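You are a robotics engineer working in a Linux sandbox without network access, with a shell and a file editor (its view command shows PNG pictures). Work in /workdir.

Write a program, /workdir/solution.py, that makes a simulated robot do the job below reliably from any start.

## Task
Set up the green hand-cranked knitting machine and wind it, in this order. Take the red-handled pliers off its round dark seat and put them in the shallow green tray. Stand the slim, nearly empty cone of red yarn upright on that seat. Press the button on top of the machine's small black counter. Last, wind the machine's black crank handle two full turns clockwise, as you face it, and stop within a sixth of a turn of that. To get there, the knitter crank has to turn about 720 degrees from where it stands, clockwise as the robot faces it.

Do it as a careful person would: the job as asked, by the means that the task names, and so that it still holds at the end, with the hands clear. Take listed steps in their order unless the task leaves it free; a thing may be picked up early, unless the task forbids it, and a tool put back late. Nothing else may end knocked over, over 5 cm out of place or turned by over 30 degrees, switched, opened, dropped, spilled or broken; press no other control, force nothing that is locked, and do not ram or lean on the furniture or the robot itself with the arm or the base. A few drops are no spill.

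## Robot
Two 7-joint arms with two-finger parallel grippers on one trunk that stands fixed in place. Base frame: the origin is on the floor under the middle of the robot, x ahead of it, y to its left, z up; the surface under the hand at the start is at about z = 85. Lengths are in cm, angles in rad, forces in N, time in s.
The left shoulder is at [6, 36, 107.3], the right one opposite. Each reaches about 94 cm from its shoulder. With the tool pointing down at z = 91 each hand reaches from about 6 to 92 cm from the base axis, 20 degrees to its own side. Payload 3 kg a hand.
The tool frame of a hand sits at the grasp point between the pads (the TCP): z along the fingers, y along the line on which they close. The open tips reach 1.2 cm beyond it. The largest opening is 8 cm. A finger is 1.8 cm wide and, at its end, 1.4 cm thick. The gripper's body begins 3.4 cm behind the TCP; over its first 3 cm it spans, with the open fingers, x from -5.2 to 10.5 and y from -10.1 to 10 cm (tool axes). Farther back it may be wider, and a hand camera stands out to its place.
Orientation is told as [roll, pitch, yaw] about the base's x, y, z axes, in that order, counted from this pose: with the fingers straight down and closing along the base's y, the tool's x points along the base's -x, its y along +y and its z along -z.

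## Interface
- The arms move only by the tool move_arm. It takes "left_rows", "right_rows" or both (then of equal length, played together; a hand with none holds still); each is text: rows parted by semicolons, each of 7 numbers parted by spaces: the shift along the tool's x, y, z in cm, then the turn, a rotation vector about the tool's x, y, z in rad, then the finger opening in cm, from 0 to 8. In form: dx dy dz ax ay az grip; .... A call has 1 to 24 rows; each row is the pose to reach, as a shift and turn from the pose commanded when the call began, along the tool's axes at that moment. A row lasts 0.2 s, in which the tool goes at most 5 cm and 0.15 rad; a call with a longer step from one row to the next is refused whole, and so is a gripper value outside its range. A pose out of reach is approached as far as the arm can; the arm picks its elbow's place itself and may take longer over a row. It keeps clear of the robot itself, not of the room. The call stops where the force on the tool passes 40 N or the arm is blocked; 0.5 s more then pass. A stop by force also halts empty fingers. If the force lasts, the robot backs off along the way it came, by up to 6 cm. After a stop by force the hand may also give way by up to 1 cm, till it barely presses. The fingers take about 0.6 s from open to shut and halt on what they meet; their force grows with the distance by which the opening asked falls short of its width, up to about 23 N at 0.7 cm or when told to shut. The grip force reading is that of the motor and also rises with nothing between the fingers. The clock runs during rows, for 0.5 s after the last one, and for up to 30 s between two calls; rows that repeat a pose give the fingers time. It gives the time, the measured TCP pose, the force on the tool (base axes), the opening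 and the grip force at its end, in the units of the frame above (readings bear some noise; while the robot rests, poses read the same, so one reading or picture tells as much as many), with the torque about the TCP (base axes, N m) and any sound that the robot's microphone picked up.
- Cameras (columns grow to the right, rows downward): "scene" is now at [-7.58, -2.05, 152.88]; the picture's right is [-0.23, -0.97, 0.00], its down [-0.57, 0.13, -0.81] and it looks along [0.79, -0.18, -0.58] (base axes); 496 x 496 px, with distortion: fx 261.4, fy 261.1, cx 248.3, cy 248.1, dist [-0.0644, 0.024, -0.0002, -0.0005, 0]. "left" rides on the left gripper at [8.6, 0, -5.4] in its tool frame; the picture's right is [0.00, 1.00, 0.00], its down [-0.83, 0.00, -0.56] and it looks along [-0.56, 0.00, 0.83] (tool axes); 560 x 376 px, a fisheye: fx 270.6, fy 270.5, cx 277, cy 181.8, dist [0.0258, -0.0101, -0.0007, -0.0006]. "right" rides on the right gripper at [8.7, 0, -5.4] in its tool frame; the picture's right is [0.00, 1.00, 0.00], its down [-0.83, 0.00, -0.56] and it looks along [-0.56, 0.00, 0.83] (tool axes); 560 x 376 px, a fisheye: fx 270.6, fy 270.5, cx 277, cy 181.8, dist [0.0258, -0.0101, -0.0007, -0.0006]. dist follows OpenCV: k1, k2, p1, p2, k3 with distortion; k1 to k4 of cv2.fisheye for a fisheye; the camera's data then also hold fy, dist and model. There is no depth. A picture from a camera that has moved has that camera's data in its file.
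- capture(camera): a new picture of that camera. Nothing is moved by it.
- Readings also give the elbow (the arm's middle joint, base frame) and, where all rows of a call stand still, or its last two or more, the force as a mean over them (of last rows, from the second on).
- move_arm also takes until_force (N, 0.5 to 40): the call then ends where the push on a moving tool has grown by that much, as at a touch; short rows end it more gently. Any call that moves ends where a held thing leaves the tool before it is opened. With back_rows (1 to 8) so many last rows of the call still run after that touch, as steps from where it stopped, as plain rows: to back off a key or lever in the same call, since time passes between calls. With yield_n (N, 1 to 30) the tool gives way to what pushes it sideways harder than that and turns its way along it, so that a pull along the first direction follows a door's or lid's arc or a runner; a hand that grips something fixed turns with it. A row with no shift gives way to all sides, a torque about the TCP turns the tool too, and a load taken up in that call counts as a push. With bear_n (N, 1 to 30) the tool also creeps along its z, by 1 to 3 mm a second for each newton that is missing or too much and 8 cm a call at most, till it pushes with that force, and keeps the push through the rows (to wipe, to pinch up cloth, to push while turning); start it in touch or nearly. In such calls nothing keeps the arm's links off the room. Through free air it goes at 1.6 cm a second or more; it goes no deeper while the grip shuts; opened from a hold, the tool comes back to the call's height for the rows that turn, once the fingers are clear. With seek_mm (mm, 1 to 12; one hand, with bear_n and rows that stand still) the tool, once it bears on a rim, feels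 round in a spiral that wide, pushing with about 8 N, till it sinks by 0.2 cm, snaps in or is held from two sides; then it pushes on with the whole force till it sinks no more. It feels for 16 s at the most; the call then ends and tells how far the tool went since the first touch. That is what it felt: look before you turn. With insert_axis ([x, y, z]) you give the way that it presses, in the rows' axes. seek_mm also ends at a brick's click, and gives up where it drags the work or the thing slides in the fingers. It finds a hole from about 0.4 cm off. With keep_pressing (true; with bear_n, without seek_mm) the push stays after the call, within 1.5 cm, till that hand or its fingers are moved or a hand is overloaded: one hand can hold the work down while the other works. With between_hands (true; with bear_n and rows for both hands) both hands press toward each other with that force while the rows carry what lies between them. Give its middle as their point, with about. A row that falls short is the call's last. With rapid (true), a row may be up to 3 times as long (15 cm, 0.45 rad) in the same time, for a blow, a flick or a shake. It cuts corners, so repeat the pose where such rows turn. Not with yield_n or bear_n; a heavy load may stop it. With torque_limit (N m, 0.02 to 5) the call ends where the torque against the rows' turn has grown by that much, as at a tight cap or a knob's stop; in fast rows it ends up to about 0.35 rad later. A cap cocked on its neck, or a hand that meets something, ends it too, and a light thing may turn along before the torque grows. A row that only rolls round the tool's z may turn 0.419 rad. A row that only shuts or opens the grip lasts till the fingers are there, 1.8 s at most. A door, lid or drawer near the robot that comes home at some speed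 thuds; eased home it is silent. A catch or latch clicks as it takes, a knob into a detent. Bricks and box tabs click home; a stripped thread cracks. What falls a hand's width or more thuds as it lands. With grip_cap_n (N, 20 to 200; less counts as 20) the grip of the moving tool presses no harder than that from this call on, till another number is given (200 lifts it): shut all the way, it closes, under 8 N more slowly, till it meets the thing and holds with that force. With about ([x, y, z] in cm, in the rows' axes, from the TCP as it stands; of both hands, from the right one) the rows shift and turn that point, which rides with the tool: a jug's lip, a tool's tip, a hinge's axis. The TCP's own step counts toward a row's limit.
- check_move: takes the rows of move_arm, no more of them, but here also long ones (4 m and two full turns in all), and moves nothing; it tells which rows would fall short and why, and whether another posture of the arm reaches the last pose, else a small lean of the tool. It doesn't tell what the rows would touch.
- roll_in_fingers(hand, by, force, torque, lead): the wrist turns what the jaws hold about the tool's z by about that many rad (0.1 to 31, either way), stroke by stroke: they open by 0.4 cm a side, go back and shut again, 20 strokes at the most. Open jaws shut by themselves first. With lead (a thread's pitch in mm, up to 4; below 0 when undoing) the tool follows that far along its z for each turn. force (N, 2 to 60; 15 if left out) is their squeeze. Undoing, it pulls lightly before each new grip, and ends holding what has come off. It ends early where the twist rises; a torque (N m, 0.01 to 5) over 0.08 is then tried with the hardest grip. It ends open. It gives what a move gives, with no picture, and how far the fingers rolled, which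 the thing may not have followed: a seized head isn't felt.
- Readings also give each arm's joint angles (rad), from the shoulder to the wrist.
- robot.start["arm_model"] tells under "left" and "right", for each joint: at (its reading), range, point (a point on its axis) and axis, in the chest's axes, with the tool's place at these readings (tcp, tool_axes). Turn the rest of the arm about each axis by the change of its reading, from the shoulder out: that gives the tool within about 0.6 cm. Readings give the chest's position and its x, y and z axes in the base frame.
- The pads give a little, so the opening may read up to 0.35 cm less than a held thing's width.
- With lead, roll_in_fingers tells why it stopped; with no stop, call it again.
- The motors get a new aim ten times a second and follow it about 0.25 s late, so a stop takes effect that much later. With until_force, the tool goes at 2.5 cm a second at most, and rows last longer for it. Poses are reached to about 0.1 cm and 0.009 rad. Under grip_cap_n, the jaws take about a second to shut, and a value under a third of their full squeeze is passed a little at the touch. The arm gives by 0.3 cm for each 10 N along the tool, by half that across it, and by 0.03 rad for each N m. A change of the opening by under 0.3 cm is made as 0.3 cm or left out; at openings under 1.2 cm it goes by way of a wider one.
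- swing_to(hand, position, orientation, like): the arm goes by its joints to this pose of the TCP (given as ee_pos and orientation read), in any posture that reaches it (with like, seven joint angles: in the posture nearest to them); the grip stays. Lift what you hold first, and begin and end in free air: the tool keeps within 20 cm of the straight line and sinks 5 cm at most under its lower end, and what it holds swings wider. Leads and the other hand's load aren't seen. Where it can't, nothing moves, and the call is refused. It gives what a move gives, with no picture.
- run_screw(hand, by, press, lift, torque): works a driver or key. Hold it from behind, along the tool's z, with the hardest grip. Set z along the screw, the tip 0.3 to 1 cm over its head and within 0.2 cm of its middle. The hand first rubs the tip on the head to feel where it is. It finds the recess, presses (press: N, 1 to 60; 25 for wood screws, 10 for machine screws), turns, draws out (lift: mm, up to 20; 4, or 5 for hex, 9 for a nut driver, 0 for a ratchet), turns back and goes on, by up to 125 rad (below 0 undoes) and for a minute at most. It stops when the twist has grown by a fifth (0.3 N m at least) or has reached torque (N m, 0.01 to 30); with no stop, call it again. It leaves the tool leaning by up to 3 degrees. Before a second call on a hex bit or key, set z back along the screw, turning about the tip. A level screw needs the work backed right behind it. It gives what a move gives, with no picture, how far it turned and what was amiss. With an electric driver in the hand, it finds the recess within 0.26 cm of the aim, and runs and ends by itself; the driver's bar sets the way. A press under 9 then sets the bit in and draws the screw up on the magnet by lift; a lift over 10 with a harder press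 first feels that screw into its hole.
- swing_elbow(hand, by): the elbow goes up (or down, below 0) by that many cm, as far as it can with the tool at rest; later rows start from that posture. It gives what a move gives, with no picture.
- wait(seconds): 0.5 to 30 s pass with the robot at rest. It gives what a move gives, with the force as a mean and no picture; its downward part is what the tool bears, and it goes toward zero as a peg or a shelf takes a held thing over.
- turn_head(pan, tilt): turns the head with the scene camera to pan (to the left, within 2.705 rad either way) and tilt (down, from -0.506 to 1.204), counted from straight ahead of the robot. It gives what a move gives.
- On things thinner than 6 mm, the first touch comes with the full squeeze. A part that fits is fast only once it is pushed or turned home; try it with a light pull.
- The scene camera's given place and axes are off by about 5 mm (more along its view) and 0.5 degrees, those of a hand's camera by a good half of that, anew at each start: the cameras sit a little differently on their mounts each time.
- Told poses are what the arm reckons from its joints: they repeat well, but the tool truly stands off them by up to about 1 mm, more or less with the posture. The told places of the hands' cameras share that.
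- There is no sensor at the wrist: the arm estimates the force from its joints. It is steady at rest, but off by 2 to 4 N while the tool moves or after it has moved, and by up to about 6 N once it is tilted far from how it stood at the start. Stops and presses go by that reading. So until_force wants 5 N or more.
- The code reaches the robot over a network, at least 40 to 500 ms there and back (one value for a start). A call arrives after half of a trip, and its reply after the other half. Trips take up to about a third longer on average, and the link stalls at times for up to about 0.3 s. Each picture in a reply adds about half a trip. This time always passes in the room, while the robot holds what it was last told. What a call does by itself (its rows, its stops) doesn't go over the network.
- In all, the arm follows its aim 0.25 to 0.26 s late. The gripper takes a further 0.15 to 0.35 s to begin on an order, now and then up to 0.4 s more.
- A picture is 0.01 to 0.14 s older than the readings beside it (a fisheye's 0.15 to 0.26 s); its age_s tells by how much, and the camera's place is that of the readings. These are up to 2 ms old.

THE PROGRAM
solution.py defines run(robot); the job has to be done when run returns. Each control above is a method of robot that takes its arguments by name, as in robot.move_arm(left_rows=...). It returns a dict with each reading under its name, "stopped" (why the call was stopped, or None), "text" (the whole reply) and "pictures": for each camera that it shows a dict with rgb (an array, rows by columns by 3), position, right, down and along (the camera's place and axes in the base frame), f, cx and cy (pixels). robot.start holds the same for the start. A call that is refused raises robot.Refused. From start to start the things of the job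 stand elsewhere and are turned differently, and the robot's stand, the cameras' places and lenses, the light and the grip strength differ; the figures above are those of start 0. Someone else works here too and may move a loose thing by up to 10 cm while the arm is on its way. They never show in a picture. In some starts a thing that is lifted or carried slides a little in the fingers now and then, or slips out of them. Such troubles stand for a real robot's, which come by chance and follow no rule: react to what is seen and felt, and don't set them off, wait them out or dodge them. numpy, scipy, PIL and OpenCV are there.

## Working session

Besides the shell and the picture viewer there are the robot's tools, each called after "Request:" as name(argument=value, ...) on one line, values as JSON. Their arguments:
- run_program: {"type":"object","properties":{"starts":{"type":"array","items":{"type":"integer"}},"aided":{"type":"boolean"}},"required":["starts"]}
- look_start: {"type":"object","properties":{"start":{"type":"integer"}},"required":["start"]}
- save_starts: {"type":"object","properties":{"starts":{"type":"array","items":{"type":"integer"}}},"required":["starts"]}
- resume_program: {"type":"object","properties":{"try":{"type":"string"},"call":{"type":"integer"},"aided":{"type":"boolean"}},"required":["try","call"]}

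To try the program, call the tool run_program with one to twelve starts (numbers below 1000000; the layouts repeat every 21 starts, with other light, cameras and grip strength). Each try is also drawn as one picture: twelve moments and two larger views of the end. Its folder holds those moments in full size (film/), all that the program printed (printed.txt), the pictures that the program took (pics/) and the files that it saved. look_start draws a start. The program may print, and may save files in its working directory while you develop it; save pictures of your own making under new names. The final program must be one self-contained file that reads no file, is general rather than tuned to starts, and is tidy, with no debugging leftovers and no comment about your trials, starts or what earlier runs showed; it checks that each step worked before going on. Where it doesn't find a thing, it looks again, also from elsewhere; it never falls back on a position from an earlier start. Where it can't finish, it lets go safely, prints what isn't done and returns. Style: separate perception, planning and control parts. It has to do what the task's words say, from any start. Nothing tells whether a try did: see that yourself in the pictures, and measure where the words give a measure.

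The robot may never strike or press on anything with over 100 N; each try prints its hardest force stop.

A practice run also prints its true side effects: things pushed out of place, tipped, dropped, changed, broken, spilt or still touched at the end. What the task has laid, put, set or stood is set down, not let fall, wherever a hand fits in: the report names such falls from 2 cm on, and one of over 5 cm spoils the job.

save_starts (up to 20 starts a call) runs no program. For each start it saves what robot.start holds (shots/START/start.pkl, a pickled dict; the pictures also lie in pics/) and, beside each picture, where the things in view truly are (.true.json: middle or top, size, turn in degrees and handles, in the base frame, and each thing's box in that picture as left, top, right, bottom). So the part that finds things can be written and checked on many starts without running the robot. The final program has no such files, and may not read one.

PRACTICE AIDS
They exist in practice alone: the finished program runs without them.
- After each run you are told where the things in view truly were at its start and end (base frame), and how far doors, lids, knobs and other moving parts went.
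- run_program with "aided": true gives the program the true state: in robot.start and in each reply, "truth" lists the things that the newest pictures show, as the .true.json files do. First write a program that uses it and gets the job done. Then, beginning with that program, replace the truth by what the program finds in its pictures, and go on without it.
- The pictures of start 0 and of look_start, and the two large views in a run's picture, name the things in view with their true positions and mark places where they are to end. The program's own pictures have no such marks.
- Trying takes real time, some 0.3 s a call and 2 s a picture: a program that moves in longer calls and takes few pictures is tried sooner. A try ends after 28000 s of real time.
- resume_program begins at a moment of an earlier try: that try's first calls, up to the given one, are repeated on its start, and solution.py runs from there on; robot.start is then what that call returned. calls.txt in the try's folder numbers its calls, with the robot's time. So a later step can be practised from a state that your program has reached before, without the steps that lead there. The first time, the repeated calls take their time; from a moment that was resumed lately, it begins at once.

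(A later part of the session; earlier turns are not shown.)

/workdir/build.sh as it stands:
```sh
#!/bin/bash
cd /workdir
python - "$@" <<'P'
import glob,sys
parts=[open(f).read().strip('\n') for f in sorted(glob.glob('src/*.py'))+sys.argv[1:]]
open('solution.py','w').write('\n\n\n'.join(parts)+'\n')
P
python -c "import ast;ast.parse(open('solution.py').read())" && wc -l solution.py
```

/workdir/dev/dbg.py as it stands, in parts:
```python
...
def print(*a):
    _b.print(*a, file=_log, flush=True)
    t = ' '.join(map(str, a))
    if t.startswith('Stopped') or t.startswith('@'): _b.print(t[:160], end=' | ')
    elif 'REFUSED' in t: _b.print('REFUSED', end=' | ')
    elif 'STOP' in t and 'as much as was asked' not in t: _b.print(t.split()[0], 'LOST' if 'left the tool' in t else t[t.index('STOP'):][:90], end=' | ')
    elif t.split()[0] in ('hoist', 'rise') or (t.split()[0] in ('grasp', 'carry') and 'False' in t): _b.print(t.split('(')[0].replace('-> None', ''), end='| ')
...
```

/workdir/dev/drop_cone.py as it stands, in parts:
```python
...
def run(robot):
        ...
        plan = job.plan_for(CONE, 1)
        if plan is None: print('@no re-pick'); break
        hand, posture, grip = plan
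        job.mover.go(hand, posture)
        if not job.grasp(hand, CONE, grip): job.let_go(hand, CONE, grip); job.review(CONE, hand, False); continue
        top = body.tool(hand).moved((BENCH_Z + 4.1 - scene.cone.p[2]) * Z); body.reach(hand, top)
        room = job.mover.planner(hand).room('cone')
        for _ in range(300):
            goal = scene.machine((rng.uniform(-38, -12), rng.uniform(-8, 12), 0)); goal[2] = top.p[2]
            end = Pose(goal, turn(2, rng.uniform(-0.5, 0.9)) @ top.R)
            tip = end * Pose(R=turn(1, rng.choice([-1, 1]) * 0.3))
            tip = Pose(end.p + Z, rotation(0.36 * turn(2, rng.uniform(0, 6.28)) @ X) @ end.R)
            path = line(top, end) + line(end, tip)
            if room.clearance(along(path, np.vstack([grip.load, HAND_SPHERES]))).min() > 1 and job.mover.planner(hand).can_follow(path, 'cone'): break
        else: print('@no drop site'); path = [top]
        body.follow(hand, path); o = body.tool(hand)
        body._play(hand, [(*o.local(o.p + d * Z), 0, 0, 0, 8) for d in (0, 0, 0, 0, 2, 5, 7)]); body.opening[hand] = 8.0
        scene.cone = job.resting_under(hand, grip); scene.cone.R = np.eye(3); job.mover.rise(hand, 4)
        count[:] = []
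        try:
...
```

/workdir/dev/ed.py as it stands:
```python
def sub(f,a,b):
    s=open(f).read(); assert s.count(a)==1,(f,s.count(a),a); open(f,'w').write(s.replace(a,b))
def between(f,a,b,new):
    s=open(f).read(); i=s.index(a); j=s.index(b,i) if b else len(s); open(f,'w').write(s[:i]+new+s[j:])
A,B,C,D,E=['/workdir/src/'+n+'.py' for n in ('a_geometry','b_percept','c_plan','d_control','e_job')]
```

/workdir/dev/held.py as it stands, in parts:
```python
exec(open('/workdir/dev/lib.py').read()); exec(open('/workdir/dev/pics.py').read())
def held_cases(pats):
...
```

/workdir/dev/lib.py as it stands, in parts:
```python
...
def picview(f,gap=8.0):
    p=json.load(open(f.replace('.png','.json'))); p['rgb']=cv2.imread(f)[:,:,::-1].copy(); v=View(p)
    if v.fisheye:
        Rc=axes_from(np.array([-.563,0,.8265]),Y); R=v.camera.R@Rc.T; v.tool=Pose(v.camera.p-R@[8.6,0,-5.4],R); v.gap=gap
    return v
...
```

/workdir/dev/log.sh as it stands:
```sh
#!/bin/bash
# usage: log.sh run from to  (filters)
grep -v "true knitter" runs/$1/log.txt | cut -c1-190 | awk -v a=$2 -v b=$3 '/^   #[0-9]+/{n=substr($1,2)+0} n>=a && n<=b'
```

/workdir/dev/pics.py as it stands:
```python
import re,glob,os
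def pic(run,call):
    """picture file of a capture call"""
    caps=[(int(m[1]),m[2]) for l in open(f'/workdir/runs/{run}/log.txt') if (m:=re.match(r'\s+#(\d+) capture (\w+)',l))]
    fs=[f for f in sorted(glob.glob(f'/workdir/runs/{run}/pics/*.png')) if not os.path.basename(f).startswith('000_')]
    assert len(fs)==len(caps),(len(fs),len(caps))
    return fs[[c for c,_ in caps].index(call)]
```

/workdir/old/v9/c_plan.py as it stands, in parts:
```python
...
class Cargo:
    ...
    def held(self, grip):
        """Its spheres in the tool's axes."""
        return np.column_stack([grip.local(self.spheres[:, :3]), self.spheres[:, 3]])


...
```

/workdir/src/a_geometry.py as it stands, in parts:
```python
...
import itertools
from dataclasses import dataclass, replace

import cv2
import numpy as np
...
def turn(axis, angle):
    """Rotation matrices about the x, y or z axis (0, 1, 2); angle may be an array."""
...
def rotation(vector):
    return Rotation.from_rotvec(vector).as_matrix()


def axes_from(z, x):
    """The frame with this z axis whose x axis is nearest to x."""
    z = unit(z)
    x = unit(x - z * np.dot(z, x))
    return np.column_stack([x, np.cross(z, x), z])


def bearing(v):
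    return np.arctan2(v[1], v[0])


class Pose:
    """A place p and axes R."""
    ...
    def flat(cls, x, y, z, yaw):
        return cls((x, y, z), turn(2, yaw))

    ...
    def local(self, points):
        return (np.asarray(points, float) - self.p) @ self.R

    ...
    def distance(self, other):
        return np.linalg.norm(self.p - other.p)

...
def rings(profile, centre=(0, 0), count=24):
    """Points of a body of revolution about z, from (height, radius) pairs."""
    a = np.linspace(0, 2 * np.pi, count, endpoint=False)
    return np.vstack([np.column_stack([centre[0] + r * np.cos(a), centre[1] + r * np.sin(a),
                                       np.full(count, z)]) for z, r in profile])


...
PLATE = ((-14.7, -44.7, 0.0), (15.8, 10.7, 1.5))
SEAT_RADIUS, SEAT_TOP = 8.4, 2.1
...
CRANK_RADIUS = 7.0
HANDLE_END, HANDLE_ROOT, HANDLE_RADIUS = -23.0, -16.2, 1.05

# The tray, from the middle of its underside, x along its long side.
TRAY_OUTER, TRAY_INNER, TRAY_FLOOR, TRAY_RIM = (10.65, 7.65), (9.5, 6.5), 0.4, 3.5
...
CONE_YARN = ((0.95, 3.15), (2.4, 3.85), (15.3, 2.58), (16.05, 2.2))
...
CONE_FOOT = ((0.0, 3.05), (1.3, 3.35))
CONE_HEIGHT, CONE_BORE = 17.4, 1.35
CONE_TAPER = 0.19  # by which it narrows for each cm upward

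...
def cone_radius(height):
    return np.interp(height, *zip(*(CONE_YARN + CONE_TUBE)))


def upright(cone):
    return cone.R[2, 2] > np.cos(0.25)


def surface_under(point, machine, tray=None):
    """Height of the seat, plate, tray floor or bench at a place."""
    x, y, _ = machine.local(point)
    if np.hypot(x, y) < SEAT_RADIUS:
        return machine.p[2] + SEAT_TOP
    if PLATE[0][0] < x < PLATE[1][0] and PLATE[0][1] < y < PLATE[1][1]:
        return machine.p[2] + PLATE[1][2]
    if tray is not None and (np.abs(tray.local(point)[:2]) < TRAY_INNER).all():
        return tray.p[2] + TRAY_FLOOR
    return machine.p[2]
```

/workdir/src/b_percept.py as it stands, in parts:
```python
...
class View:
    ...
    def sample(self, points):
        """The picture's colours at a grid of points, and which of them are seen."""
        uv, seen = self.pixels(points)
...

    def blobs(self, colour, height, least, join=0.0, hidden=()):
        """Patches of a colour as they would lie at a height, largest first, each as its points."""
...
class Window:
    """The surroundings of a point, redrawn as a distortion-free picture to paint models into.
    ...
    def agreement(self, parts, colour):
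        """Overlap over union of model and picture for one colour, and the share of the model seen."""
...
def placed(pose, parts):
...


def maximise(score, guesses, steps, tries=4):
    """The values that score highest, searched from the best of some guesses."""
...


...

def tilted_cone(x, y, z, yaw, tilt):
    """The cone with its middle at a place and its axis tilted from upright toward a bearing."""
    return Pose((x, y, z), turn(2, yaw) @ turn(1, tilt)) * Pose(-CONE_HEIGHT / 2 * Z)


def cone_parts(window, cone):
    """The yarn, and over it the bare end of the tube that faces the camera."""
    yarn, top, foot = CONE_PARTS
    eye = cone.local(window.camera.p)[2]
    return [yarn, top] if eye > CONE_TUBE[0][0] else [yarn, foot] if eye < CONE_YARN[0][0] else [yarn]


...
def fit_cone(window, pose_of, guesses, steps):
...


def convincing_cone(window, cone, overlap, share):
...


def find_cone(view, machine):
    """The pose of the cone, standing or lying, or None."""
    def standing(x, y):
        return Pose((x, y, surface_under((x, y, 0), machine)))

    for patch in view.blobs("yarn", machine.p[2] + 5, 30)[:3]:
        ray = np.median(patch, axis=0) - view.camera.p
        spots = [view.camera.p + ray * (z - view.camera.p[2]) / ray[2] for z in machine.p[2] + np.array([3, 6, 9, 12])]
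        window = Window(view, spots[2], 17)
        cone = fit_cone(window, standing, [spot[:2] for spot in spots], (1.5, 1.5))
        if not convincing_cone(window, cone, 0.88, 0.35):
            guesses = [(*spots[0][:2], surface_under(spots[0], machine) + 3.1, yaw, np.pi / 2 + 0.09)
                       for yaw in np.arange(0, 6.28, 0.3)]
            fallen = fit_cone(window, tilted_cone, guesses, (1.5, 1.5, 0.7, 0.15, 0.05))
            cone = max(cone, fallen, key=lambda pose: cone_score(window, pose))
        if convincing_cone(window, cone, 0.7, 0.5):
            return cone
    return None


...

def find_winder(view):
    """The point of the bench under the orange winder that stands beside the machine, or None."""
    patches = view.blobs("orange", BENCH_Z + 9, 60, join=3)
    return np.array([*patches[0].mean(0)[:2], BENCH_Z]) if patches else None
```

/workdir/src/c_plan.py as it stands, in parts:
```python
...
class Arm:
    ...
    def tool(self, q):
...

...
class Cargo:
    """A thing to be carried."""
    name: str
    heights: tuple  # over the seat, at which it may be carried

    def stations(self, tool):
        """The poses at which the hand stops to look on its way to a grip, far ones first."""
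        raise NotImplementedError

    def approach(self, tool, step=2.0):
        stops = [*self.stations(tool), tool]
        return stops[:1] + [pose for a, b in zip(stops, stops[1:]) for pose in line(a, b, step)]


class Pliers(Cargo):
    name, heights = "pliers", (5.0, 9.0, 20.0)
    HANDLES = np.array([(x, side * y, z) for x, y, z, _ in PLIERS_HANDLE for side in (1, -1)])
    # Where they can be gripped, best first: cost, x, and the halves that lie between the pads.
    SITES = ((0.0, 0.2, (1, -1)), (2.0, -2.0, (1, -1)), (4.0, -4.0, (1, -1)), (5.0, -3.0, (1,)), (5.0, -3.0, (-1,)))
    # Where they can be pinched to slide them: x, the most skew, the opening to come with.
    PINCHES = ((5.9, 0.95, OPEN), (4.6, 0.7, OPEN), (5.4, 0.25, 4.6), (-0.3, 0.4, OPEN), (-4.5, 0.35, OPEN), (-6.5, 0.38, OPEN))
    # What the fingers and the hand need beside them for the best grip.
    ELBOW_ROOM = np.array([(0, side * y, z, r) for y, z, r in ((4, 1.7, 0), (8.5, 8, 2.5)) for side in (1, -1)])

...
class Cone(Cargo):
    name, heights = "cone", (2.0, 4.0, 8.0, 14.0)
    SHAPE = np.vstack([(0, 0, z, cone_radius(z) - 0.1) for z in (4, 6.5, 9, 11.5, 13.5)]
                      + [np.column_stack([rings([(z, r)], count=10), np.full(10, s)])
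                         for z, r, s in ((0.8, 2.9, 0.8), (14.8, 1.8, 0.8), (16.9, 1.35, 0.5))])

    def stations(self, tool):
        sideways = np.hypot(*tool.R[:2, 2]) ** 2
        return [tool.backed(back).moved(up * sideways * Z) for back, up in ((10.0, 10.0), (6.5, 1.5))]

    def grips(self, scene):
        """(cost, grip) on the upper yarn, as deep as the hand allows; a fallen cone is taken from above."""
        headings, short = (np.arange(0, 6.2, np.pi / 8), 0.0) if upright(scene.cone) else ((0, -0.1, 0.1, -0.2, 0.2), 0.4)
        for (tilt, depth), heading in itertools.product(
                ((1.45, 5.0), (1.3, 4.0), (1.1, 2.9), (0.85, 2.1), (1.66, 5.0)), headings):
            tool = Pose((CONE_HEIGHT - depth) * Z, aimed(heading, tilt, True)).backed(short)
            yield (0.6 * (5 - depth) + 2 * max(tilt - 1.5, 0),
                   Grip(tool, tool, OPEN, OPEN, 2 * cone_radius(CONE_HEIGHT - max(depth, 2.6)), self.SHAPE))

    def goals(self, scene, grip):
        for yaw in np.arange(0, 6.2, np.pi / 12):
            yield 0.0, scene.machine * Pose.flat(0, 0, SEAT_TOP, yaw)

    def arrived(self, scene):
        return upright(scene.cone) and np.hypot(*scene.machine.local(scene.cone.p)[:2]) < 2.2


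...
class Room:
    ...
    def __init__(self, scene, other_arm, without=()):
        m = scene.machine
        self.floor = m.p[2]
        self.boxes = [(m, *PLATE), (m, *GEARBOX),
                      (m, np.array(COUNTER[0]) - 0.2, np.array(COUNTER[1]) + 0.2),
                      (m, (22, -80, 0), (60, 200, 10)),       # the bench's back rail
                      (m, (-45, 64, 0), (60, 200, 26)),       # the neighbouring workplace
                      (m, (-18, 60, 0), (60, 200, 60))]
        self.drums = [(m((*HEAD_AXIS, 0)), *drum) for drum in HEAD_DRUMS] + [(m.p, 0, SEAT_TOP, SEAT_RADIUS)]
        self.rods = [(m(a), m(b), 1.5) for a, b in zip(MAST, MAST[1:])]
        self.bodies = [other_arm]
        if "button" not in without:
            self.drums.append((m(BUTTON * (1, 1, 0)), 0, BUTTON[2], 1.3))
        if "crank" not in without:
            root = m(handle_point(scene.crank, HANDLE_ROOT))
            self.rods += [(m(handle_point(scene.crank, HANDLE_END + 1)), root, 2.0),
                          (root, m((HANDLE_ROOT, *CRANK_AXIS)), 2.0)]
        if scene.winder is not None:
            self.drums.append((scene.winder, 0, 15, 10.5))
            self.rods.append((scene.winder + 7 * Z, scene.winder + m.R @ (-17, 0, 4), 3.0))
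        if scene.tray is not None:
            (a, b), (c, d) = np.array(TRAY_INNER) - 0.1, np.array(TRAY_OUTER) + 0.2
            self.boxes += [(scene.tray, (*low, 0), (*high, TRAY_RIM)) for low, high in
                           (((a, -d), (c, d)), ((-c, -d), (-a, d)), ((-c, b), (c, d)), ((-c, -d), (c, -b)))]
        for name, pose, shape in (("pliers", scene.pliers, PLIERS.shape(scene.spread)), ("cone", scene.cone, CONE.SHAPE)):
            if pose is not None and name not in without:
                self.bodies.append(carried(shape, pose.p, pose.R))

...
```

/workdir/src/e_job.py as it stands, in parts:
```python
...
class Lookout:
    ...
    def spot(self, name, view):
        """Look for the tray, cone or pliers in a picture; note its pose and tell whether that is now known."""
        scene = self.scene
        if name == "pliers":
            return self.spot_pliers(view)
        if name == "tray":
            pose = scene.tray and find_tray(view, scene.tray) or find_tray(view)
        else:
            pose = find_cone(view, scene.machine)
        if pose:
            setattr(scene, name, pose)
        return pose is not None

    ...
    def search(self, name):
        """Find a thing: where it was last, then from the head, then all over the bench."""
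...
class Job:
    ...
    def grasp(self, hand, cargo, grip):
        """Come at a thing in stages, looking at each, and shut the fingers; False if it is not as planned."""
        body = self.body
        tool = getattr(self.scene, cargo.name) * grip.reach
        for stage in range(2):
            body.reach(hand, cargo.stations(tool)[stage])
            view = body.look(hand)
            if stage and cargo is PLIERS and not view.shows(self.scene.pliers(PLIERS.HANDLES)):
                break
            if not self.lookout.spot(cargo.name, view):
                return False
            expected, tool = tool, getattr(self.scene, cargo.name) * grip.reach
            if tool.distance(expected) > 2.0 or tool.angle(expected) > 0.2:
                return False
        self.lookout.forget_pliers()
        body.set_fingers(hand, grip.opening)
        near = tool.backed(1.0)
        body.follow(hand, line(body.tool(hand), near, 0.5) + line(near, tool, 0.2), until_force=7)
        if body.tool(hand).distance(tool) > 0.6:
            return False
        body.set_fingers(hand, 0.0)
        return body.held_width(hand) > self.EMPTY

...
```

Request:
run_program(starts=[42,44,46,48], aided=true)

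```text
start 42: the program ran to its end; ended at 161 s after 114 calls; force stops 0; side effects: cone end tipped; picture: runs/012_start42/film.png
truly, at the start (base frame, cm): pliers middle [85.5, 1.6, 87.9], turned 19.0 degrees; passed sample tray top [56.7, 8.8, 85.4], turned 82.0 degrees; nearly empty cone middle [49.8, -40.9, 93.7], turned 80.0 degrees; knitter supply seat top [86.0, 0.0, 87.1], turned -90.0 degrees; knitter zero button middle [74.0, -13.5, 91.6], slid to -0.0 (shut 0.0, open 0.4); knitter crank middle [67.8, -27.0, 99.0], turned to 0.0 degrees (shut 0.0, open 360.0); knitter cam ring middle [87.0, -27.2, 110.3], turned to 0.0 degrees (shut 0.0, open 360.0); passed sample tray middle [56.7, 8.8, 86.7], turned 82.0 degrees; wax ring middle [44.0, -29.5, 85.8], turned 90.0 degrees
truly, at the end (base frame, cm): pliers middle [57.7, 8.4, 86.2], turned 56.0 degrees; passed sample tray top [56.7, 8.8, 85.4], turned 82.0 degrees; nearly empty cone middle [72.7, 25.2, 88.6], turned 177.0 degrees; knitter supply seat top [86.0, 0.0, 87.1], turned -90.0 degrees; knitter zero button middle [74.0, -13.5, 91.6], slid to -0.0 (shut 0.0, open 0.4); knitter crank middle [67.8, -27.0, 99.0], turned to 0.0 degrees (shut 0.0, open 360.0)
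truly, parts that move: knitter zero button slides from 0 (shut) to 4 (open) mm: -0 at the start, -0 to -0 on the way, -0 at the end; knitter crank turns from 0 (shut) to 360 (open) degrees: 0 at the start, 0 to 0 on the way, 0 at the end; knitter cam ring turns from 0 (shut) to 360 (open) degrees: 0 at the start, 0 to 0 on the way, 0 at the end; hand winder platter turns from 0 (shut) to 360 (open) degrees: 0 at the start, 0 to 0 on the way, 0 at the end; hand winder crank turns from 0 (shut) to 360 (open) degrees: 0 at the start, 0 to 0 on the way, 0 at the end; guides drawer slides from 0 (shut) to 360 (open) mm: 0 at the start, 0 to 0 on the way, 0 at the end
rise left 4  | @drop 0 n58 at [-19.   5.   9.] tilt 3 err [-0.1 -0.3 -0.1] | @ok up83 [ 0.3 -0.6 10.8] t0 | rise left 4  | @drop 1 n96 at [-13.  25.   4.] tilt 90 err [-0.1 -0.3 -0.8] | @FAIL  the cone could not be put in place |

start 44: the program ran to its end; ended at 272 s after 214 calls; force stops 0; side effects: cone end tipped; picture: runs/012_start44/film.png
truly, at the start (base frame, cm): pliers middle [84.8, 24.3, 87.9], turned 117.0 degrees; passed sample tray top [49.2, 65.3, 85.4], turned -10.0 degrees; nearly empty cone middle [60.4, 23.7, 93.7], turned -39.0 degrees; knitter supply seat top [86.0, 25.0, 87.1], turned -90.0 degrees; knitter zero button middle [74.0, 11.5, 91.6], slid to -0.0 (shut 0.0, open 0.4); knitter crank middle [67.8, -2.0, 99.0], turned to 0.0 degrees (shut 0.0, open 360.0); knitter cam ring middle [87.0, -2.1, 110.3], turned to 0.0 degrees (shut 0.0, open 360.0); wax ring middle [44.0, 22.8, 85.8], turned 90.0 degrees
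truly, at the end (base frame, cm): pliers middle [48.1, 65.4, 86.2], turned -164.0 degrees; passed sample tray top [49.2, 65.3, 85.4], turned -10.0 degrees; nearly empty cone middle [56.6, 33.8, 88.0], turned 109.0 degrees; knitter supply seat top [86.0, 25.0, 87.1], turned -90.0 degrees; knitter zero button middle [74.0, 11.5, 91.6], slid to -0.0 (shut 0.0, open 0.4); knitter crank middle [67.8, -2.0, 99.0], turned to 0.0 degrees (shut 0.0, open 360.0)
truly, parts that move: knitter zero button slides from 0 (shut) to 4 (open) mm: -0 at the start, -0 to -0 on the way, -0 at the end; knitter crank turns from 0 (shut) to 360 (open) degrees: 0 at the start, 0 to 0 on the way, 0 at the end; knitter cam ring turns from 0 (shut) to 360 (open) degrees: 0 at the start, 0 to 0 on the way, 0 at the end; guides drawer slides from 0 (shut) to 360 (open) mm: 0 at the start, 0 to 0 on the way, 0 at the end; hand winder crank turns from 0 (shut) to 360 (open) degrees: 0 at the start, 0 to 0 on the way, 0 at the end; hand winder platter turns from 0 (shut) to 360 (open) degrees: 0 at the start, 0 to 0 on the way, 0 at the end
rise left 4  | @drop 0 n55 at [-37.  10.   9.] tilt 0 err [0.1 0.1 0. ] | @ok up83 [-0.1 -0.  10.8] t0 | rise left 4  | @drop 1 n97 at [-28.   7.   3.] tilt 95 err [-0.   0.1 -0.3] | grasp left cone  -> False | @ok ly83 ly95 [-0.2  0.6 10.8] t0 | rise left 4  | @drop 2 n161 at [-29.   9.   3.] tilt 95 err [-0.   0.2 -0.7] | grasp left cone  -> False | grasp left cone  -> False | grasp left cone  -> False | grasp left cone  -> False | grasp left cone  -> False | grasp left cone  -> False | @FAIL ly83 ly83 ly83 ly95 ly95 ly95 the cone could not be put in place |

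start 46: the program ran to its end; ended at 298 s after 165 calls; force stops 0; side effects: none; picture: runs/012_start46/film.png
truly, at the start (base frame, cm): pliers middle [77.7, -13.9, 87.9], turned 76.0 degrees; passed sample tray top [34.5, -7.5, 85.4], turned 52.0 degrees; nearly empty cone middle [34.4, -47.6, 93.7], turned 149.0 degrees; knitter supply seat top [76.0, -15.0, 87.1], turned -90.0 degrees; knitter zero button middle [64.0, -28.5, 91.6], slid to -0.0 (shut 0.0, open 0.4); knitter crank middle [57.8, -42.0, 99.0], turned to 0.0 degrees (shut 0.0, open 360.0); knitter cam ring middle [77.0, -42.1, 110.3], turned to 0.0 degrees (shut 0.0, open 360.0); wax ring middle [34.0, -36.3, 85.8], turned 90.0 degrees; passed sample tray middle [34.5, -7.5, 86.7], turned 52.0 degrees
truly, at the end (base frame, cm): pliers middle [34.9, -6.8, 86.2], turned 80.0 degrees; passed sample tray top [34.5, -7.4, 85.4], turned 52.0 degrees; nearly empty cone middle [75.9, -15.0, 95.8], turned -111.0 degrees; knitter supply seat top [76.0, -15.0, 87.1], turned -90.0 degrees; knitter zero button middle [64.0, -28.5, 91.6], slid to -0.0 (shut 0.0, open 0.4); knitter crank middle [57.8, -42.0, 99.0], turned to 0.0 degrees (shut 0.0, open 360.0); yarn cone middle [39.0, 77.0, 93.7], turned -99.0 degrees; hand winder platter middle [63.0, 35.5, 98.7], turned to 0.0 degrees (shut 0.0, open 360.0); hand winder crank middle [51.7, 35.5, 90.2], turned to 0.0 degrees (shut 0.0, open 360.0); wax ring middle [34.0, -36.3, 85.8], turned 90.0 degrees
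truly, parts that move: knitter zero button slides from 0 (shut) to 4 (open) mm: -0 at the start, -0 to -0 on the way, -0 at the end; knitter crank turns from 0 (shut) to 360 (open) degrees: 0 at the start, 0 to 0 on the way, 0 at the end; knitter cam ring turns from 0 (shut) to 360 (open) degrees: 0 at the start, 0 to 0 on the way, 0 at the end; hand winder platter turns from 0 (shut) to 360 (open) degrees: 0 at the start, 0 to 0 on the way, 0 at the end; hand winder crank turns from 0 (shut) to 360 (open) degrees: 0 at the start, 0 to 0 on the way, 0 at the end; guides drawer slides from 0 (shut) to 360 (open) mm: 0 at the start, 0 to 0 on the way, 0 at the end
rise right 4  | @drop 0 n62 at [-24.  -8.   9.] tilt 0 err [-0.  0.  0.] | @ok up83 [ 0.4 -0.2 10.8] t0 | rise right 4  | @drop 1 n100 at [-31.   2.   9.] tilt 0 err [0. 0. 0.] | @ok up83 [ 0.3 -0.1 10.8] t0 | rise right 4  | @drop 2 n138 at [-17.  14.   9.] tilt 0 err [0.1 0.1 0. ] | @ok up83 [ 0.3 -0.  10.8] t0 |

start 48: the program ran to its end; ended at 213 s after 132 calls; force stops 0; side effects: cone end tipped; picture: runs/012_start48/film.png
truly, at the start (base frame, cm): pliers middle [79.7, -1.1, 87.9], turned 105.0 degrees; passed sample tray top [46.3, 16.1, 85.4], turned 88.0 degrees; nearly empty cone middle [60.8, -6.8, 93.7], turned 94.0 degrees; knitter supply seat top [81.0, 0.0, 87.1], turned -90.0 degrees; knitter zero button middle [69.0, -13.5, 91.6], slid to -0.0 (shut 0.0, open 0.4); knitter crank middle [62.8, -27.0, 99.0], turned to 0.0 degrees (shut 0.0, open 360.0); wax ring middle [39.0, -24.8, 85.8], turned 90.0 degrees; passed sample tray middle [46.3, 16.1, 86.7], turned 88.0 degrees; knitter cam ring middle [82.0, -27.2, 110.3], turned to 0.0 degrees (shut 0.0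, open 360.0); hand winder platter middle [68.0, 50.5, 98.7], turned to 0.0 degrees (shut 0.0, open 360.0)
truly, at the end (base frame, cm): pliers middle [47.5, 16.6, 86.2], turned 60.0 degrees; passed sample tray top [45.9, 16.1, 85.4], turned 86.0 degrees; nearly empty cone middle [66.9, 6.9, 89.8], turned 87.0 degrees; knitter supply seat top [81.0, 0.0, 87.1], turned -90.0 degrees; knitter zero button middle [69.0, -13.5, 91.6], slid to -0.0 (shut 0.0, open 0.4); knitter crank middle [62.8, -27.0, 99.0], turned to 0.0 degrees (shut 0.0, open 360.0); hand winder crank middle [56.7, 50.5, 90.2], turned to 0.0 degrees (shut 0.0, open 360.0); hand winder platter middle [68.0, 50.5, 98.7], turned to 0.0 degrees (shut 0.0, open 360.0)
truly, parts that move: knitter zero button slides from 0 (shut) to 4 (open) mm: -0 at the start, -0 to -0 on the way, -0 at the end; knitter crank turns from 0 (shut) to 360 (open) degrees: 0 at the start, 0 to 0 on the way, 0 at the end; knitter cam ring turns from 0 (shut) to 360 (open) degrees: 0 at the start, 0 to 0 on the way, 0 at the end; hand winder platter turns from 0 (shut) to 360 (open) degrees: 0 at the start, 0 to 0 on the way, 0 at the end; hand winder crank turns from 0 (shut) to 360 (open) degrees: 0 at the start, 0 to 0 on the way, 0 at the end; guides drawer slides from 0 (shut) to 360 (open) mm: 0 at the start, 0 to 0 on the way, 0 at the end; wax drawer slides from 0 (shut) to 360 (open) mm: 0 at the start, 0 to 0 on the way, 0 at the end
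rise left 4  | @drop 0 n49 at [-14.   7.   5.] tilt 81 err [-1.3 -0.5 -2.4] | grasp right cone  -> False | grasp right cone  -> False | grasp right cone  -> False | grasp left cone  -> False | grasp left cone  -> False | grasp left cone  -> False | @FAIL ly95 ly83 ly83 ly95 ly83 ly74 the cone could not be put in place |
```

```bash
cd /workdir && cat > dev/brief.sh <<'P'
#!/bin/bash
dev/log.sh $1 $2 $3 | grep -E "true ${4:-nearly}|best_plan|grasp|carry|^@|spot|STOP|held cone|hoist|convey" | sed 's/array([^)]*), //; s/nearly empty //; s/move_arm/mv/' | cut -c1-${5:-130}
P
chmod +x dev/brief.sh; dev/brief.sh 012_start42 94 104; echo; dev/brief.sh 012_start44 95 135; echo;  dev/brief.sh 012_start44 160 190; echo; dev/brief.sh 012_start48 47 85
```

```text
spot cone True mid [72.62 24.85 87.82] tilt 91 to 86 
@drop 1 n96 at [-13.  25.   4.] tilt 90 err [-0.1 -0.3 -0.8]
best_plan  0 -> None (0.1s)
best_plan  0 -> None (0.1s)
spot cone True mid [72.88 24.97 87.79] tilt 94 to 86 
best_plan  1 -> None (0.1s)
best_plan  1 -> None (0.1s)
spot cone True mid [72.91 24.82 87.66] tilt 94 to 86 
best_plan  2 -> None (0.1s)
best_plan  2 -> None (0.1s)
spot cone True mid [72.97 24.73 87.4 ] tilt 91 to 86 
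best_plan  3 -> None (0.1s)
best_plan  3 -> None (0.1s)
spot cone True mid [72.78 24.93 87.99] tilt 91 to 86 
best_plan  4 -> None (0.1s)
best_plan  4 -> None (0.1s)

spot cone True mid [57.58 31.96 87.66] tilt 96 to -180 
@drop 1 n97 at [-28.   7.   3.] tilt 95 err [-0.   0.1 -0.3]
best_plan  0 -> ('left', ['grip [-0.4   0.04 12.45] op 8.0 w 5.7']) (0.8s)
spot cone True mid [58.67 32.09 87.31] tilt 99 to -179 
spot cone True mid [60.89 32.43 86.61] tilt 62 to 1 
grasp left cone  -> False (0.2s)
spot cone True mid [58.78 32.29 86.7 ] tilt 103 to -179 
best_plan  1 -> None (0.0s)
best_plan  1 -> ('left', ['grip [-0.4   0.   12.36] op 8.0 w 5.7']) (0.2s)
spot cone True mid [58.15 31.97 87.66] tilt 97 to -178 
spot cone True mid [58.42 31.96 87.31] tilt 101 to -179 
grasp left cone  -> True (0.2s)
      true cone [57.6, 31.9, 93.2] -93.0 94
held cone mid [57.69 31.99 93.33] tilt 93 to -178 assumed mid [58.45 31.92 92.66] tilt 101 to -178
      true cone [60.4, 31.8, 93.2] -73.0 85
held cone mid [60.47 31.98 93.26] tilt 84 to -168 assumed mid [61.1  32.   92.57] tilt 92 to -167
      true cone [63.2, 31.8, 94.6] -53.0 76
held cone mid [63.29 32.01 94.68] tilt 75 to -156 assumed mid [63.79 32.12 93.79] tilt 82 to -156
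      true cone [65.8, 31.6, 95.9] -33.0 66
held cone mid [65.83 31.82 96.05] tilt 66 to -145 assumed mid [66.18 31.92 95.02] tilt 73 to -145
      true cone [68.2, 31.5, 97.0] -16.0 57
held cone mid [68.23 31.73 97.11] tilt 57 to -134 assumed mid [68.39 31.68 96.11] tilt 64 to -134
      true cone [70.6, 30.9, 97.8] 1.0 47
held cone mid [70.6  31.27 97.95] tilt 47 to -124 assumed mid [70.68 31.19 96.81] tilt 54 to -123
      true cone [72.8, 30.3, 98.6] 16.0 38
held cone mid [72.75 30.54 98.54] tilt 38 to -112 assumed mid [72.81 30.36 97.55] tilt 45 to -112
      true cone [75.2, 29.6, 99.0] 30.0 29
held cone mid [74.77 28.92 98.01] tilt 23 to -100 assumed mid [75.18 29.58 98.02] tilt 35 to -101
convey_cone left    -> False (3.2s)
      true cone [75.3, 29.6, 99.3] 30.0 29
held cone mid [75.14 29.53 98.9 ] tilt 26 to -100 assumed mid [74.9  28.93 98.29] tilt 23 to -100
convey_cone left    -> False (0.4s)
      true cone [75.2, 29.6, 98.7] 30.0 29
held cone mid [75.15 29.86 98.66] tilt 29 to -100 assumed mid [75.04 29.46 98.32] tilt 26 to -100
      true cone [78.2, 28.6, 98.6] 44.0 21
held cone mid [78.02 28.79 98.54] tilt 21 to -89 assumed mid [78.05 28.39 98.25] tilt 19 to -89
      true cone [81.1, 27.2, 98.6] 57.0 14
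held cone mid [80.93 27.45 98.47] tilt 13 to -78 assumed mid [81.   27.01 98.24] tilt 11 to -78

spot cone True mid [56.6  33.91 87.31] tilt 99 to -156 
@drop 2 n161 at [-29.   9.   3.] tilt 95 err [-0.   0.2 -0.7]
best_plan  0 -> ('left', ['grip [-0.4   0.04 12.45] op 8.0 w 5.7']) (0.4s)
spot cone True mid [57.91 34.56 87.22] tilt 101 to -158 
spot cone True mid [59.23 35.08 86.7 ] tilt 104 to -156 
   #167 mv l n=19 t=225.2 p=[55.42, 33.02, 87.75] o=[0.101, -0.368, 0.405] F=[0.0, -0.7, 2.4] gap=8.0/0.0 STOP stopped in row 15 (
grasp left cone  -> False (0.2s)
      true cone [56.6, 33.8, 88.0] 109.0 95
spot cone True mid [57.53 34.42 87.36] tilt 99 to -156 
best_plan  1 -> ('left', ['grip [-0.4   0.04 12.45] op 8.0 w 5.7']) (0.4s)
spot cone True mid [58.13 34.91 86.79] tilt 103 to -158 
spot cone False None 
grasp left cone  -> False (0.2s)
spot cone True mid [58.81 35.27 85.32] tilt 114 to -160 
best_plan  2 -> None (0.0s)
best_plan  2 -> None (0.0s)
spot cone True mid [56.69 33.85 86.87] tilt 96 to -157 
best_plan  3 -> ('left', ['grip [-0.4   0.   12.45] op 8.0 w 5.7']) (0.3s)
spot cone True mid [58.22 34.68 86.88] tilt 103 to -157 
spot cone False None 
grasp left cone  -> False (0.2s)
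spot cone True mid [59.13 35.24 85.3 ] tilt 112 to -158 
best_plan  4 -> None (0.0s)
best_plan  4 -> None (0.0s)
spot cone True mid [56.67 33.87 87.23] tilt 97 to -155 
best_plan  5 -> ('left', ['grip [-0.4  -0.04 12.36] op 8.0 w 5.7']) (0.4s)

      true cone [66.9, 6.9, 89.8] 87.0 81
spot cone True mid [65.56  6.42 87.4 ] tilt 95 to -17 
@drop 0 n49 at [-14.   7.   5.] tilt 81 err [-1.3 -0.5 -2.4]
best_plan  0 -> None (0.0s)
best_plan  0 -> ('right', ['grip [-0.4   0.   12.36] op 8.0 w 5.7']) (0.7s)
spot cone True mid [66.46  7.33 89.43] tilt 82 to -13 
grasp right cone  -> False (0.1s)
spot cone True mid [65.5   7.85 86.77] tilt 97 to -12 
best_plan  1 -> None (0.0s)
best_plan  1 -> None (0.0s)
spot cone True mid [66.55  6.64 90.08] tilt 87 to -10 
best_plan  2 -> ('right', ['grip [-0.4  -0.04 12.45] op 8.0 w 5.7']) (0.8s)
spot cone True mid [24.8  96.69 87.49] tilt 95 to 60 
grasp right cone  -> False (0.1s)
spot cone True mid [65.53  7.57 87.71] tilt 90 to -12 
best_plan  3 -> ('right', ['grip [-0.4   0.   12.45] op 8.0 w 5.7']) (0.5s)
spot cone True mid [64.05  7.78 87.4 ] tilt 94 to -13 
spot cone False None 
grasp right cone  -> False (0.2s)
spot cone True mid [28.41 90.35 87.79] tilt 87 to 64 
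best_plan  4 -> None (0.0s)
best_plan  4 -> None (0.0s)
spot cone False None 
spot cone False None 
```

```bash
cd /workdir && cat > /tmp/e.py <<'P'
exec(open('/workdir/dev/ed.py').read())
between(A,"def surface_under(",None,'''def surface_under(points, machine, tray=None):
    """Height of the seat, plate, tray floor or bench at some places."""
    places = machine.local(points)[..., :2]
    on_seat = np.linalg.norm(places, axis=-1) < SEAT_RADIUS
    on_plate = ((places > PLATE[0][:2]) & (places < PLATE[1][:2])).all(-1)
    in_tray = tray is not None and (np.abs(tray.local(points)[..., :2]) < TRAY_INNER).all(-1)
    return machine.p[2] + np.select([on_seat, on_plate, in_tray], [SEAT_TOP, PLATE[1][2], TRAY_FLOOR])


def standing_cone(x, y, machine):
    return Pose((x, y, surface_under((x, y, 0), machine)))


def lying_cone(x, y, yaw, machine):
    """The cone at rest on its side, with its centre of mass over a place and its top toward a bearing."""
    heights = np.linspace(CONE_YARN[1][0], CONE_YARN[2][0], 27)[:, None]
    radii, round_it = cone_radius(heights), np.linspace(-1, 1, 9)
    skin = np.stack(np.broadcast_arrays(heights - CONE_BALANCE, radii * np.sin(round_it), 0.0), -1)
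    needs = (surface_under(Pose.flat(x, y, 0, yaw)(skin), machine) + radii * np.cos(round_it)).max(1)
    slopes = np.linspace(-0.4, 0.4, 81)
    levels = (needs[:, None] - slopes * (heights - CONE_BALANCE)).max(0)
    tilt = np.pi / 2 - np.arctan(slopes[levels.argmin()])
    return Pose((x, y, levels.min()), turn(2, yaw) @ turn(1, tilt)) * Pose(-CONE_BALANCE * Z)
''')
sub(A,"CONE_HEIGHT, CONE_BORE = 17.4, 1.35\n","CONE_HEIGHT, CONE_BALANCE, CONE_BORE = 17.4, 7.8, 1.35\n")
between(B,"def tilted_cone(","def cone_parts(","")
between(B,"def find_cone(","def find_winder",'''def find_cone(view, machine, guess=None):
    """The pose of the cone, standing or lying, or None. A fallen one is looked for near its guess first."""
    standing, lying = partial(standing_cone, machine=machine), partial(lying_cone, machine=machine)
    if guess is not None and not upright(guess):
        middle = guess(CONE_BALANCE * Z)
        window = Window(view, middle, 13)
        cone = fit_cone(window, lying, [(*middle[:2], bearing(guess.R[:, 2]))], (0.8, 0.8, 0.08))
        if cone.distance(guess) < 3 and convincing_cone(window, cone, 0.8, 0.3):
            return cone
    for patch in view.blobs("yarn", machine.p[2] + 5, 30)[:4]:
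        ray = np.median(patch, axis=0) - view.camera.p
        spots = [view.camera.p + ray * (z - view.camera.p[2]) / ray[2] for z in machine.p[2] + np.array([4, 6, 9, 12])]
        if machine.local(spots[2])[1] > NEIGHBOUR_Y:
            continue
        window = Window(view, spots[2], 17)
        cone = fit_cone(window, standing, [spot[:2] for spot in spots], (1.5, 1.5))
        if not convincing_cone(window, cone, 0.88, 0.35):
            guesses = [(*spots[0][:2], yaw) for yaw in np.arange(0, 6.28, 0.3)]
            cone = max(cone, fit_cone(window, lying, guesses, (1.5, 1.5, 0.15)), key=partial(cone_score, window))
        if convincing_cone(window, cone, 0.7, 0.5):
            return cone
    return None


def find_held_cone(view, guess):
    """The pose of the cone between the fingers, where it may have slid or tipped from a guess, or None.

    It is told from the outline of the tube's dark bore within its light rim.
    """
    top, across = guess * Pose(CONE_HEIGHT * Z), view.tool.R[:, 1]
    sight = axes_from(top.p - view.camera.p, across)

    def top_of(x, y, z, tip):
        return Pose(top.p + sight @ (x, y, z), rotation(tip * across) @ top.R)

    def contrast(values, offsets=(0.04, 0.08, 0.13)):
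        circles = rings([(0, CONE_BORE + side * offset) for side in (-1, 1) for offset in offsets], count=40)
        bore, rim = view.sample(top_of(*values)(circles).reshape(2, -1, 3))[0].sum(-1) + 10.0
        return np.clip(np.log(rim / bore), -0.3, 1.0).mean()

    lever, axis = top.distance(view.tool), top.R[:, 2]
    guesses = [(*(ahead * np.cross(across, axis) + aside * across + (length - lever) * axis) @ sight,
                np.arctan2(ahead, length))
               for ahead in np.arange(-2.5, 2.6, 0.25) for aside in (-0.3, 0, 0.3) for length in np.arange(1, 7, 0.25)]
    guesses = sorted(guesses, key=partial(contrast, offsets=(0.2,)))[-12:]
    values = maximise(contrast, guesses, (0.12, 0.12, 0.4, 0.08), 12)
    return top_of(*values) * Pose(-CONE_HEIGHT * Z) if contrast(values) > 0.3 else None


''')
sub(A,"from dataclasses import dataclass, replace\n","from dataclasses import dataclass, replace\nfrom functools import partial\n")
sub(A,"HANDLE_END, HANDLE_ROOT, HANDLE_RADIUS = -23.0, -16.2, 1.05\n","HANDLE_END, HANDLE_ROOT, HANDLE_RADIUS = -23.0, -16.2, 1.05\nNEIGHBOUR_Y = 60.0  # where the next workplace begins, which has cones of its own\n")
sub(C,"(m, (-45, 64, 0), (60, 200, 26)),       # the neighbouring workplace\n                      (m, (-18, 60, 0), (60, 200, 60))]","(m, (-45, NEIGHBOUR_Y + 4, 0), (60, 200, 26)), (m, (-18, NEIGHBOUR_Y, 0), (60, 200, 60))]")
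sub(C,"(m, (22, -80, 0), (60, 200, 10)),       # the bench's back rail","(m, (22, -80, 0), (60, 200, 10)),  # the bench's back rail")
sub(E,"pose = find_cone(view, scene.machine)","pose = find_cone(view, scene.machine, scene.cone)")
sub(E,"body.tool(hand).distance(tool) > 0.6:","body.tool(hand).distance(tool) > cargo.leeway:")
sub(C,"    heights: tuple  # over the seat, at which it may be carried\n","    heights: tuple  # over the seat, at which it may be carried\n    leeway: float   # by which the hand may stop short of a grip\n")
sub(C,'name, heights = "pliers", (5.0, 9.0, 20.0)','name, heights, leeway = "pliers", (5.0, 9.0, 20.0), 0.6')
sub(C,'name, heights = "cone", (2.0, 4.0, 8.0, 14.0)','name, heights, leeway = "cone", (2.0, 4.0, 8.0, 14.0), 1.1')
open('/workdir/dev/lib.py','a').write('''
def tilted_cone(x, y, z, yaw, tilt): return Pose((x, y, z), turn(2, yaw) @ turn(1, tilt)) * Pose(-CONE_HEIGHT / 2 * Z)
''')
P
python /tmp/e.py; cat > dev/lying.py <<'P'
exec(open('/workdir/dev/lib.py').read()); exec(open('/workdir/dev/pics.py').read())
for run in sys.argv[1:]:
    L=open(f'/workdir/runs/{run}/log.txt').read().split('\n'); true=None; prev=None; n=0; out=[]
    for l in L:
        if m:=re.match(r'\s+#(\d+) capture (\w+)',l): call=int(m[1]); cam=m[2]
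        if m:=re.search(r'gap=([\d.]+)',l): gap=float(m[1])
        if m:=re.search(r"refine_machine.*True, '\[(.*?)\]",l): mach=Pose(np.array(m[1].split(),float))
        if m:=re.match(r'\s+true nearly empty cone (\[.*\]) (\S+) (\S+)',l): true=(np.array(eval(m[1])),float(m[3]))
        if l.startswith('spot cone') and true and true[1]>30 and n<14:
            n+=1; v=picview(pic(run,call),gap); t0=time.time(); c=find_cone(v,mach,prev); prev=c or prev
            if c is None: out.append(f'#{call}{cam[0]} None'); continue
            w=Window(v,c(8*Z),13)
            out.append(f"#{call}{cam[0]} {(c(8.7*Z)-true[0]).round(1)} t{np.degrees(np.arccos(c.R[2,2]))-true[1]:.0f} b{np.degrees(bearing(c.R[:,2])):.0f} {w.agreement(placed(c,cone_parts(w,c)),'yarn')[0]:.2f}")
    print(run,' | '.join(out))
P
python dev/lying.py 011_start39 012_start42 012_start44 012_start48; cat > /tmp/t.py <<'P'
__name__='x'
exec(open('/workdir/dev/held.py').read())
E=[]
for run,call,v,g,(mid,tilt) in held_cases(['011','012']):
    c=find_held_cone(v,g)
    if c is None: print(run,call,None); continue
    e=(*(v.tool.R.T@(c(8.7*Z)-mid)),np.degrees(np.arccos(min(c.R[2,2],1)))-tilt); E.append(e)
    if abs(e[3])>2.5 or np.abs(e[:3]).max()>.8: print(run,call,np.round(e,1))
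print(len(E),np.mean(E,0),np.std(E,0))
P
python /tmp/t.py
```

```text
011_start39 #110l [-0.1 -0.1  0.2] t1 b-2 0.97 | #116l [-0.3  0.1  0. ] t1 b-22 0.96 | #118l [-0.3 -0.1  0.1] t0 b-20 0.94 | #121l [-0.5  0.1  0. ] t1 b-20 0.95 | #123l [-0.4  0.1  0. ] t1 b-20 0.94
012_start42 #92l None | #96l [-0.4 -0.6 -0.4] t6 b85 0.93 | #98l [-0.  -0.2 -0.4] t6 b85 0.96 | #100l [-0.  -0.3 -0.4] t6 b85 0.96 | #102l [-0.1 -0.3 -0.4] t6 b85 0.96 | #104l [ 0.  -0.3 -0.4] t6 b85 0.95 | #106l [-0.1 -0.3 -0.4] t6 b85 0.96 | #108l [-0.1 -0.4 -0.4] t6 b85 0.96 | #110l [-0.1 -0.4 -0.4] t6 b84 0.95 | #112l [-0.1 -0.3 -0.4] t6 b84 0.95
012_start44 #93l None | #97l [0.1 0.1 0.2] t1 b-179 0.95 | #100l [0.1 0.1 0.2] t1 b-179 0.96 | #102l [0.3 0.1 0.2] t1 b-179 0.95 | #104l [0.1 0.1 0.2] t1 b-178 0.96 | #107l [0.1 0.1 0.2] t1 b-179 0.96 | #109l [0.1 0.1 0.2] t1 b-178 0.95 | #157l None | #161l [-0.   0.4  0.2] t1 b-156 0.94 | #164l [0.2 0.2 0.2] t1 b-156 0.96 | #166l [0.2 0.3 0.2] t1 b-156 0.94 | #169l [0.1 0.2 0.2] t1 b-156 0.96 | #172l [0.1 0.2 0.2] t1 b-156 0.97 | #174l [0.3 0.2 0.2] t1 b-156 0.94
012_start48 #49l [-0.2 -0.3  0. ] t0 b-13 0.96 | #57r [-0.2  0.4  0. ] t0 b-13 0.93 | #59r [-0.2  0.3  0. ] t0 b-13 0.96 | #61r [ 0.2 -0.2  0.1] t3 b-15 0.93 | #64r [-0.3  0.3  0. ] t0 b-13 0.95 | #66r [-0.3  0.3  0. ] t0 b-13 0.97 | #69r [-0.3  0.3  0. ] t0 b-13 0.94 | #71r [-0.3  0.4  0. ] t0 b-13 0.95 | #73r [-0.4  0.3  0. ] t0 b-12 0.93 | #81l None | #84l None | #86l None | #89s [0.4 0.9 0.1] t3 b-10 0.84 | #93r [-0.2  0.2  0. ] t0 b-15 0.95
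47 [ 0.01  0.08 -0.26 -0.21] [0.21 0.21 0.21 0.49]
```

```bash
cd /workdir && sed -i 's/rotation(0.36 \*/rotation(0.48 */; s/rng.uniform(-38, -12), rng.uniform(-8, 12)/rng.uniform(-30, -4), rng.uniform(-6, 6)/' dev/drop_cone.py && ./build.sh dev/dbg.py dev/drop_cone.py
```

```text
2018 solution.py
```

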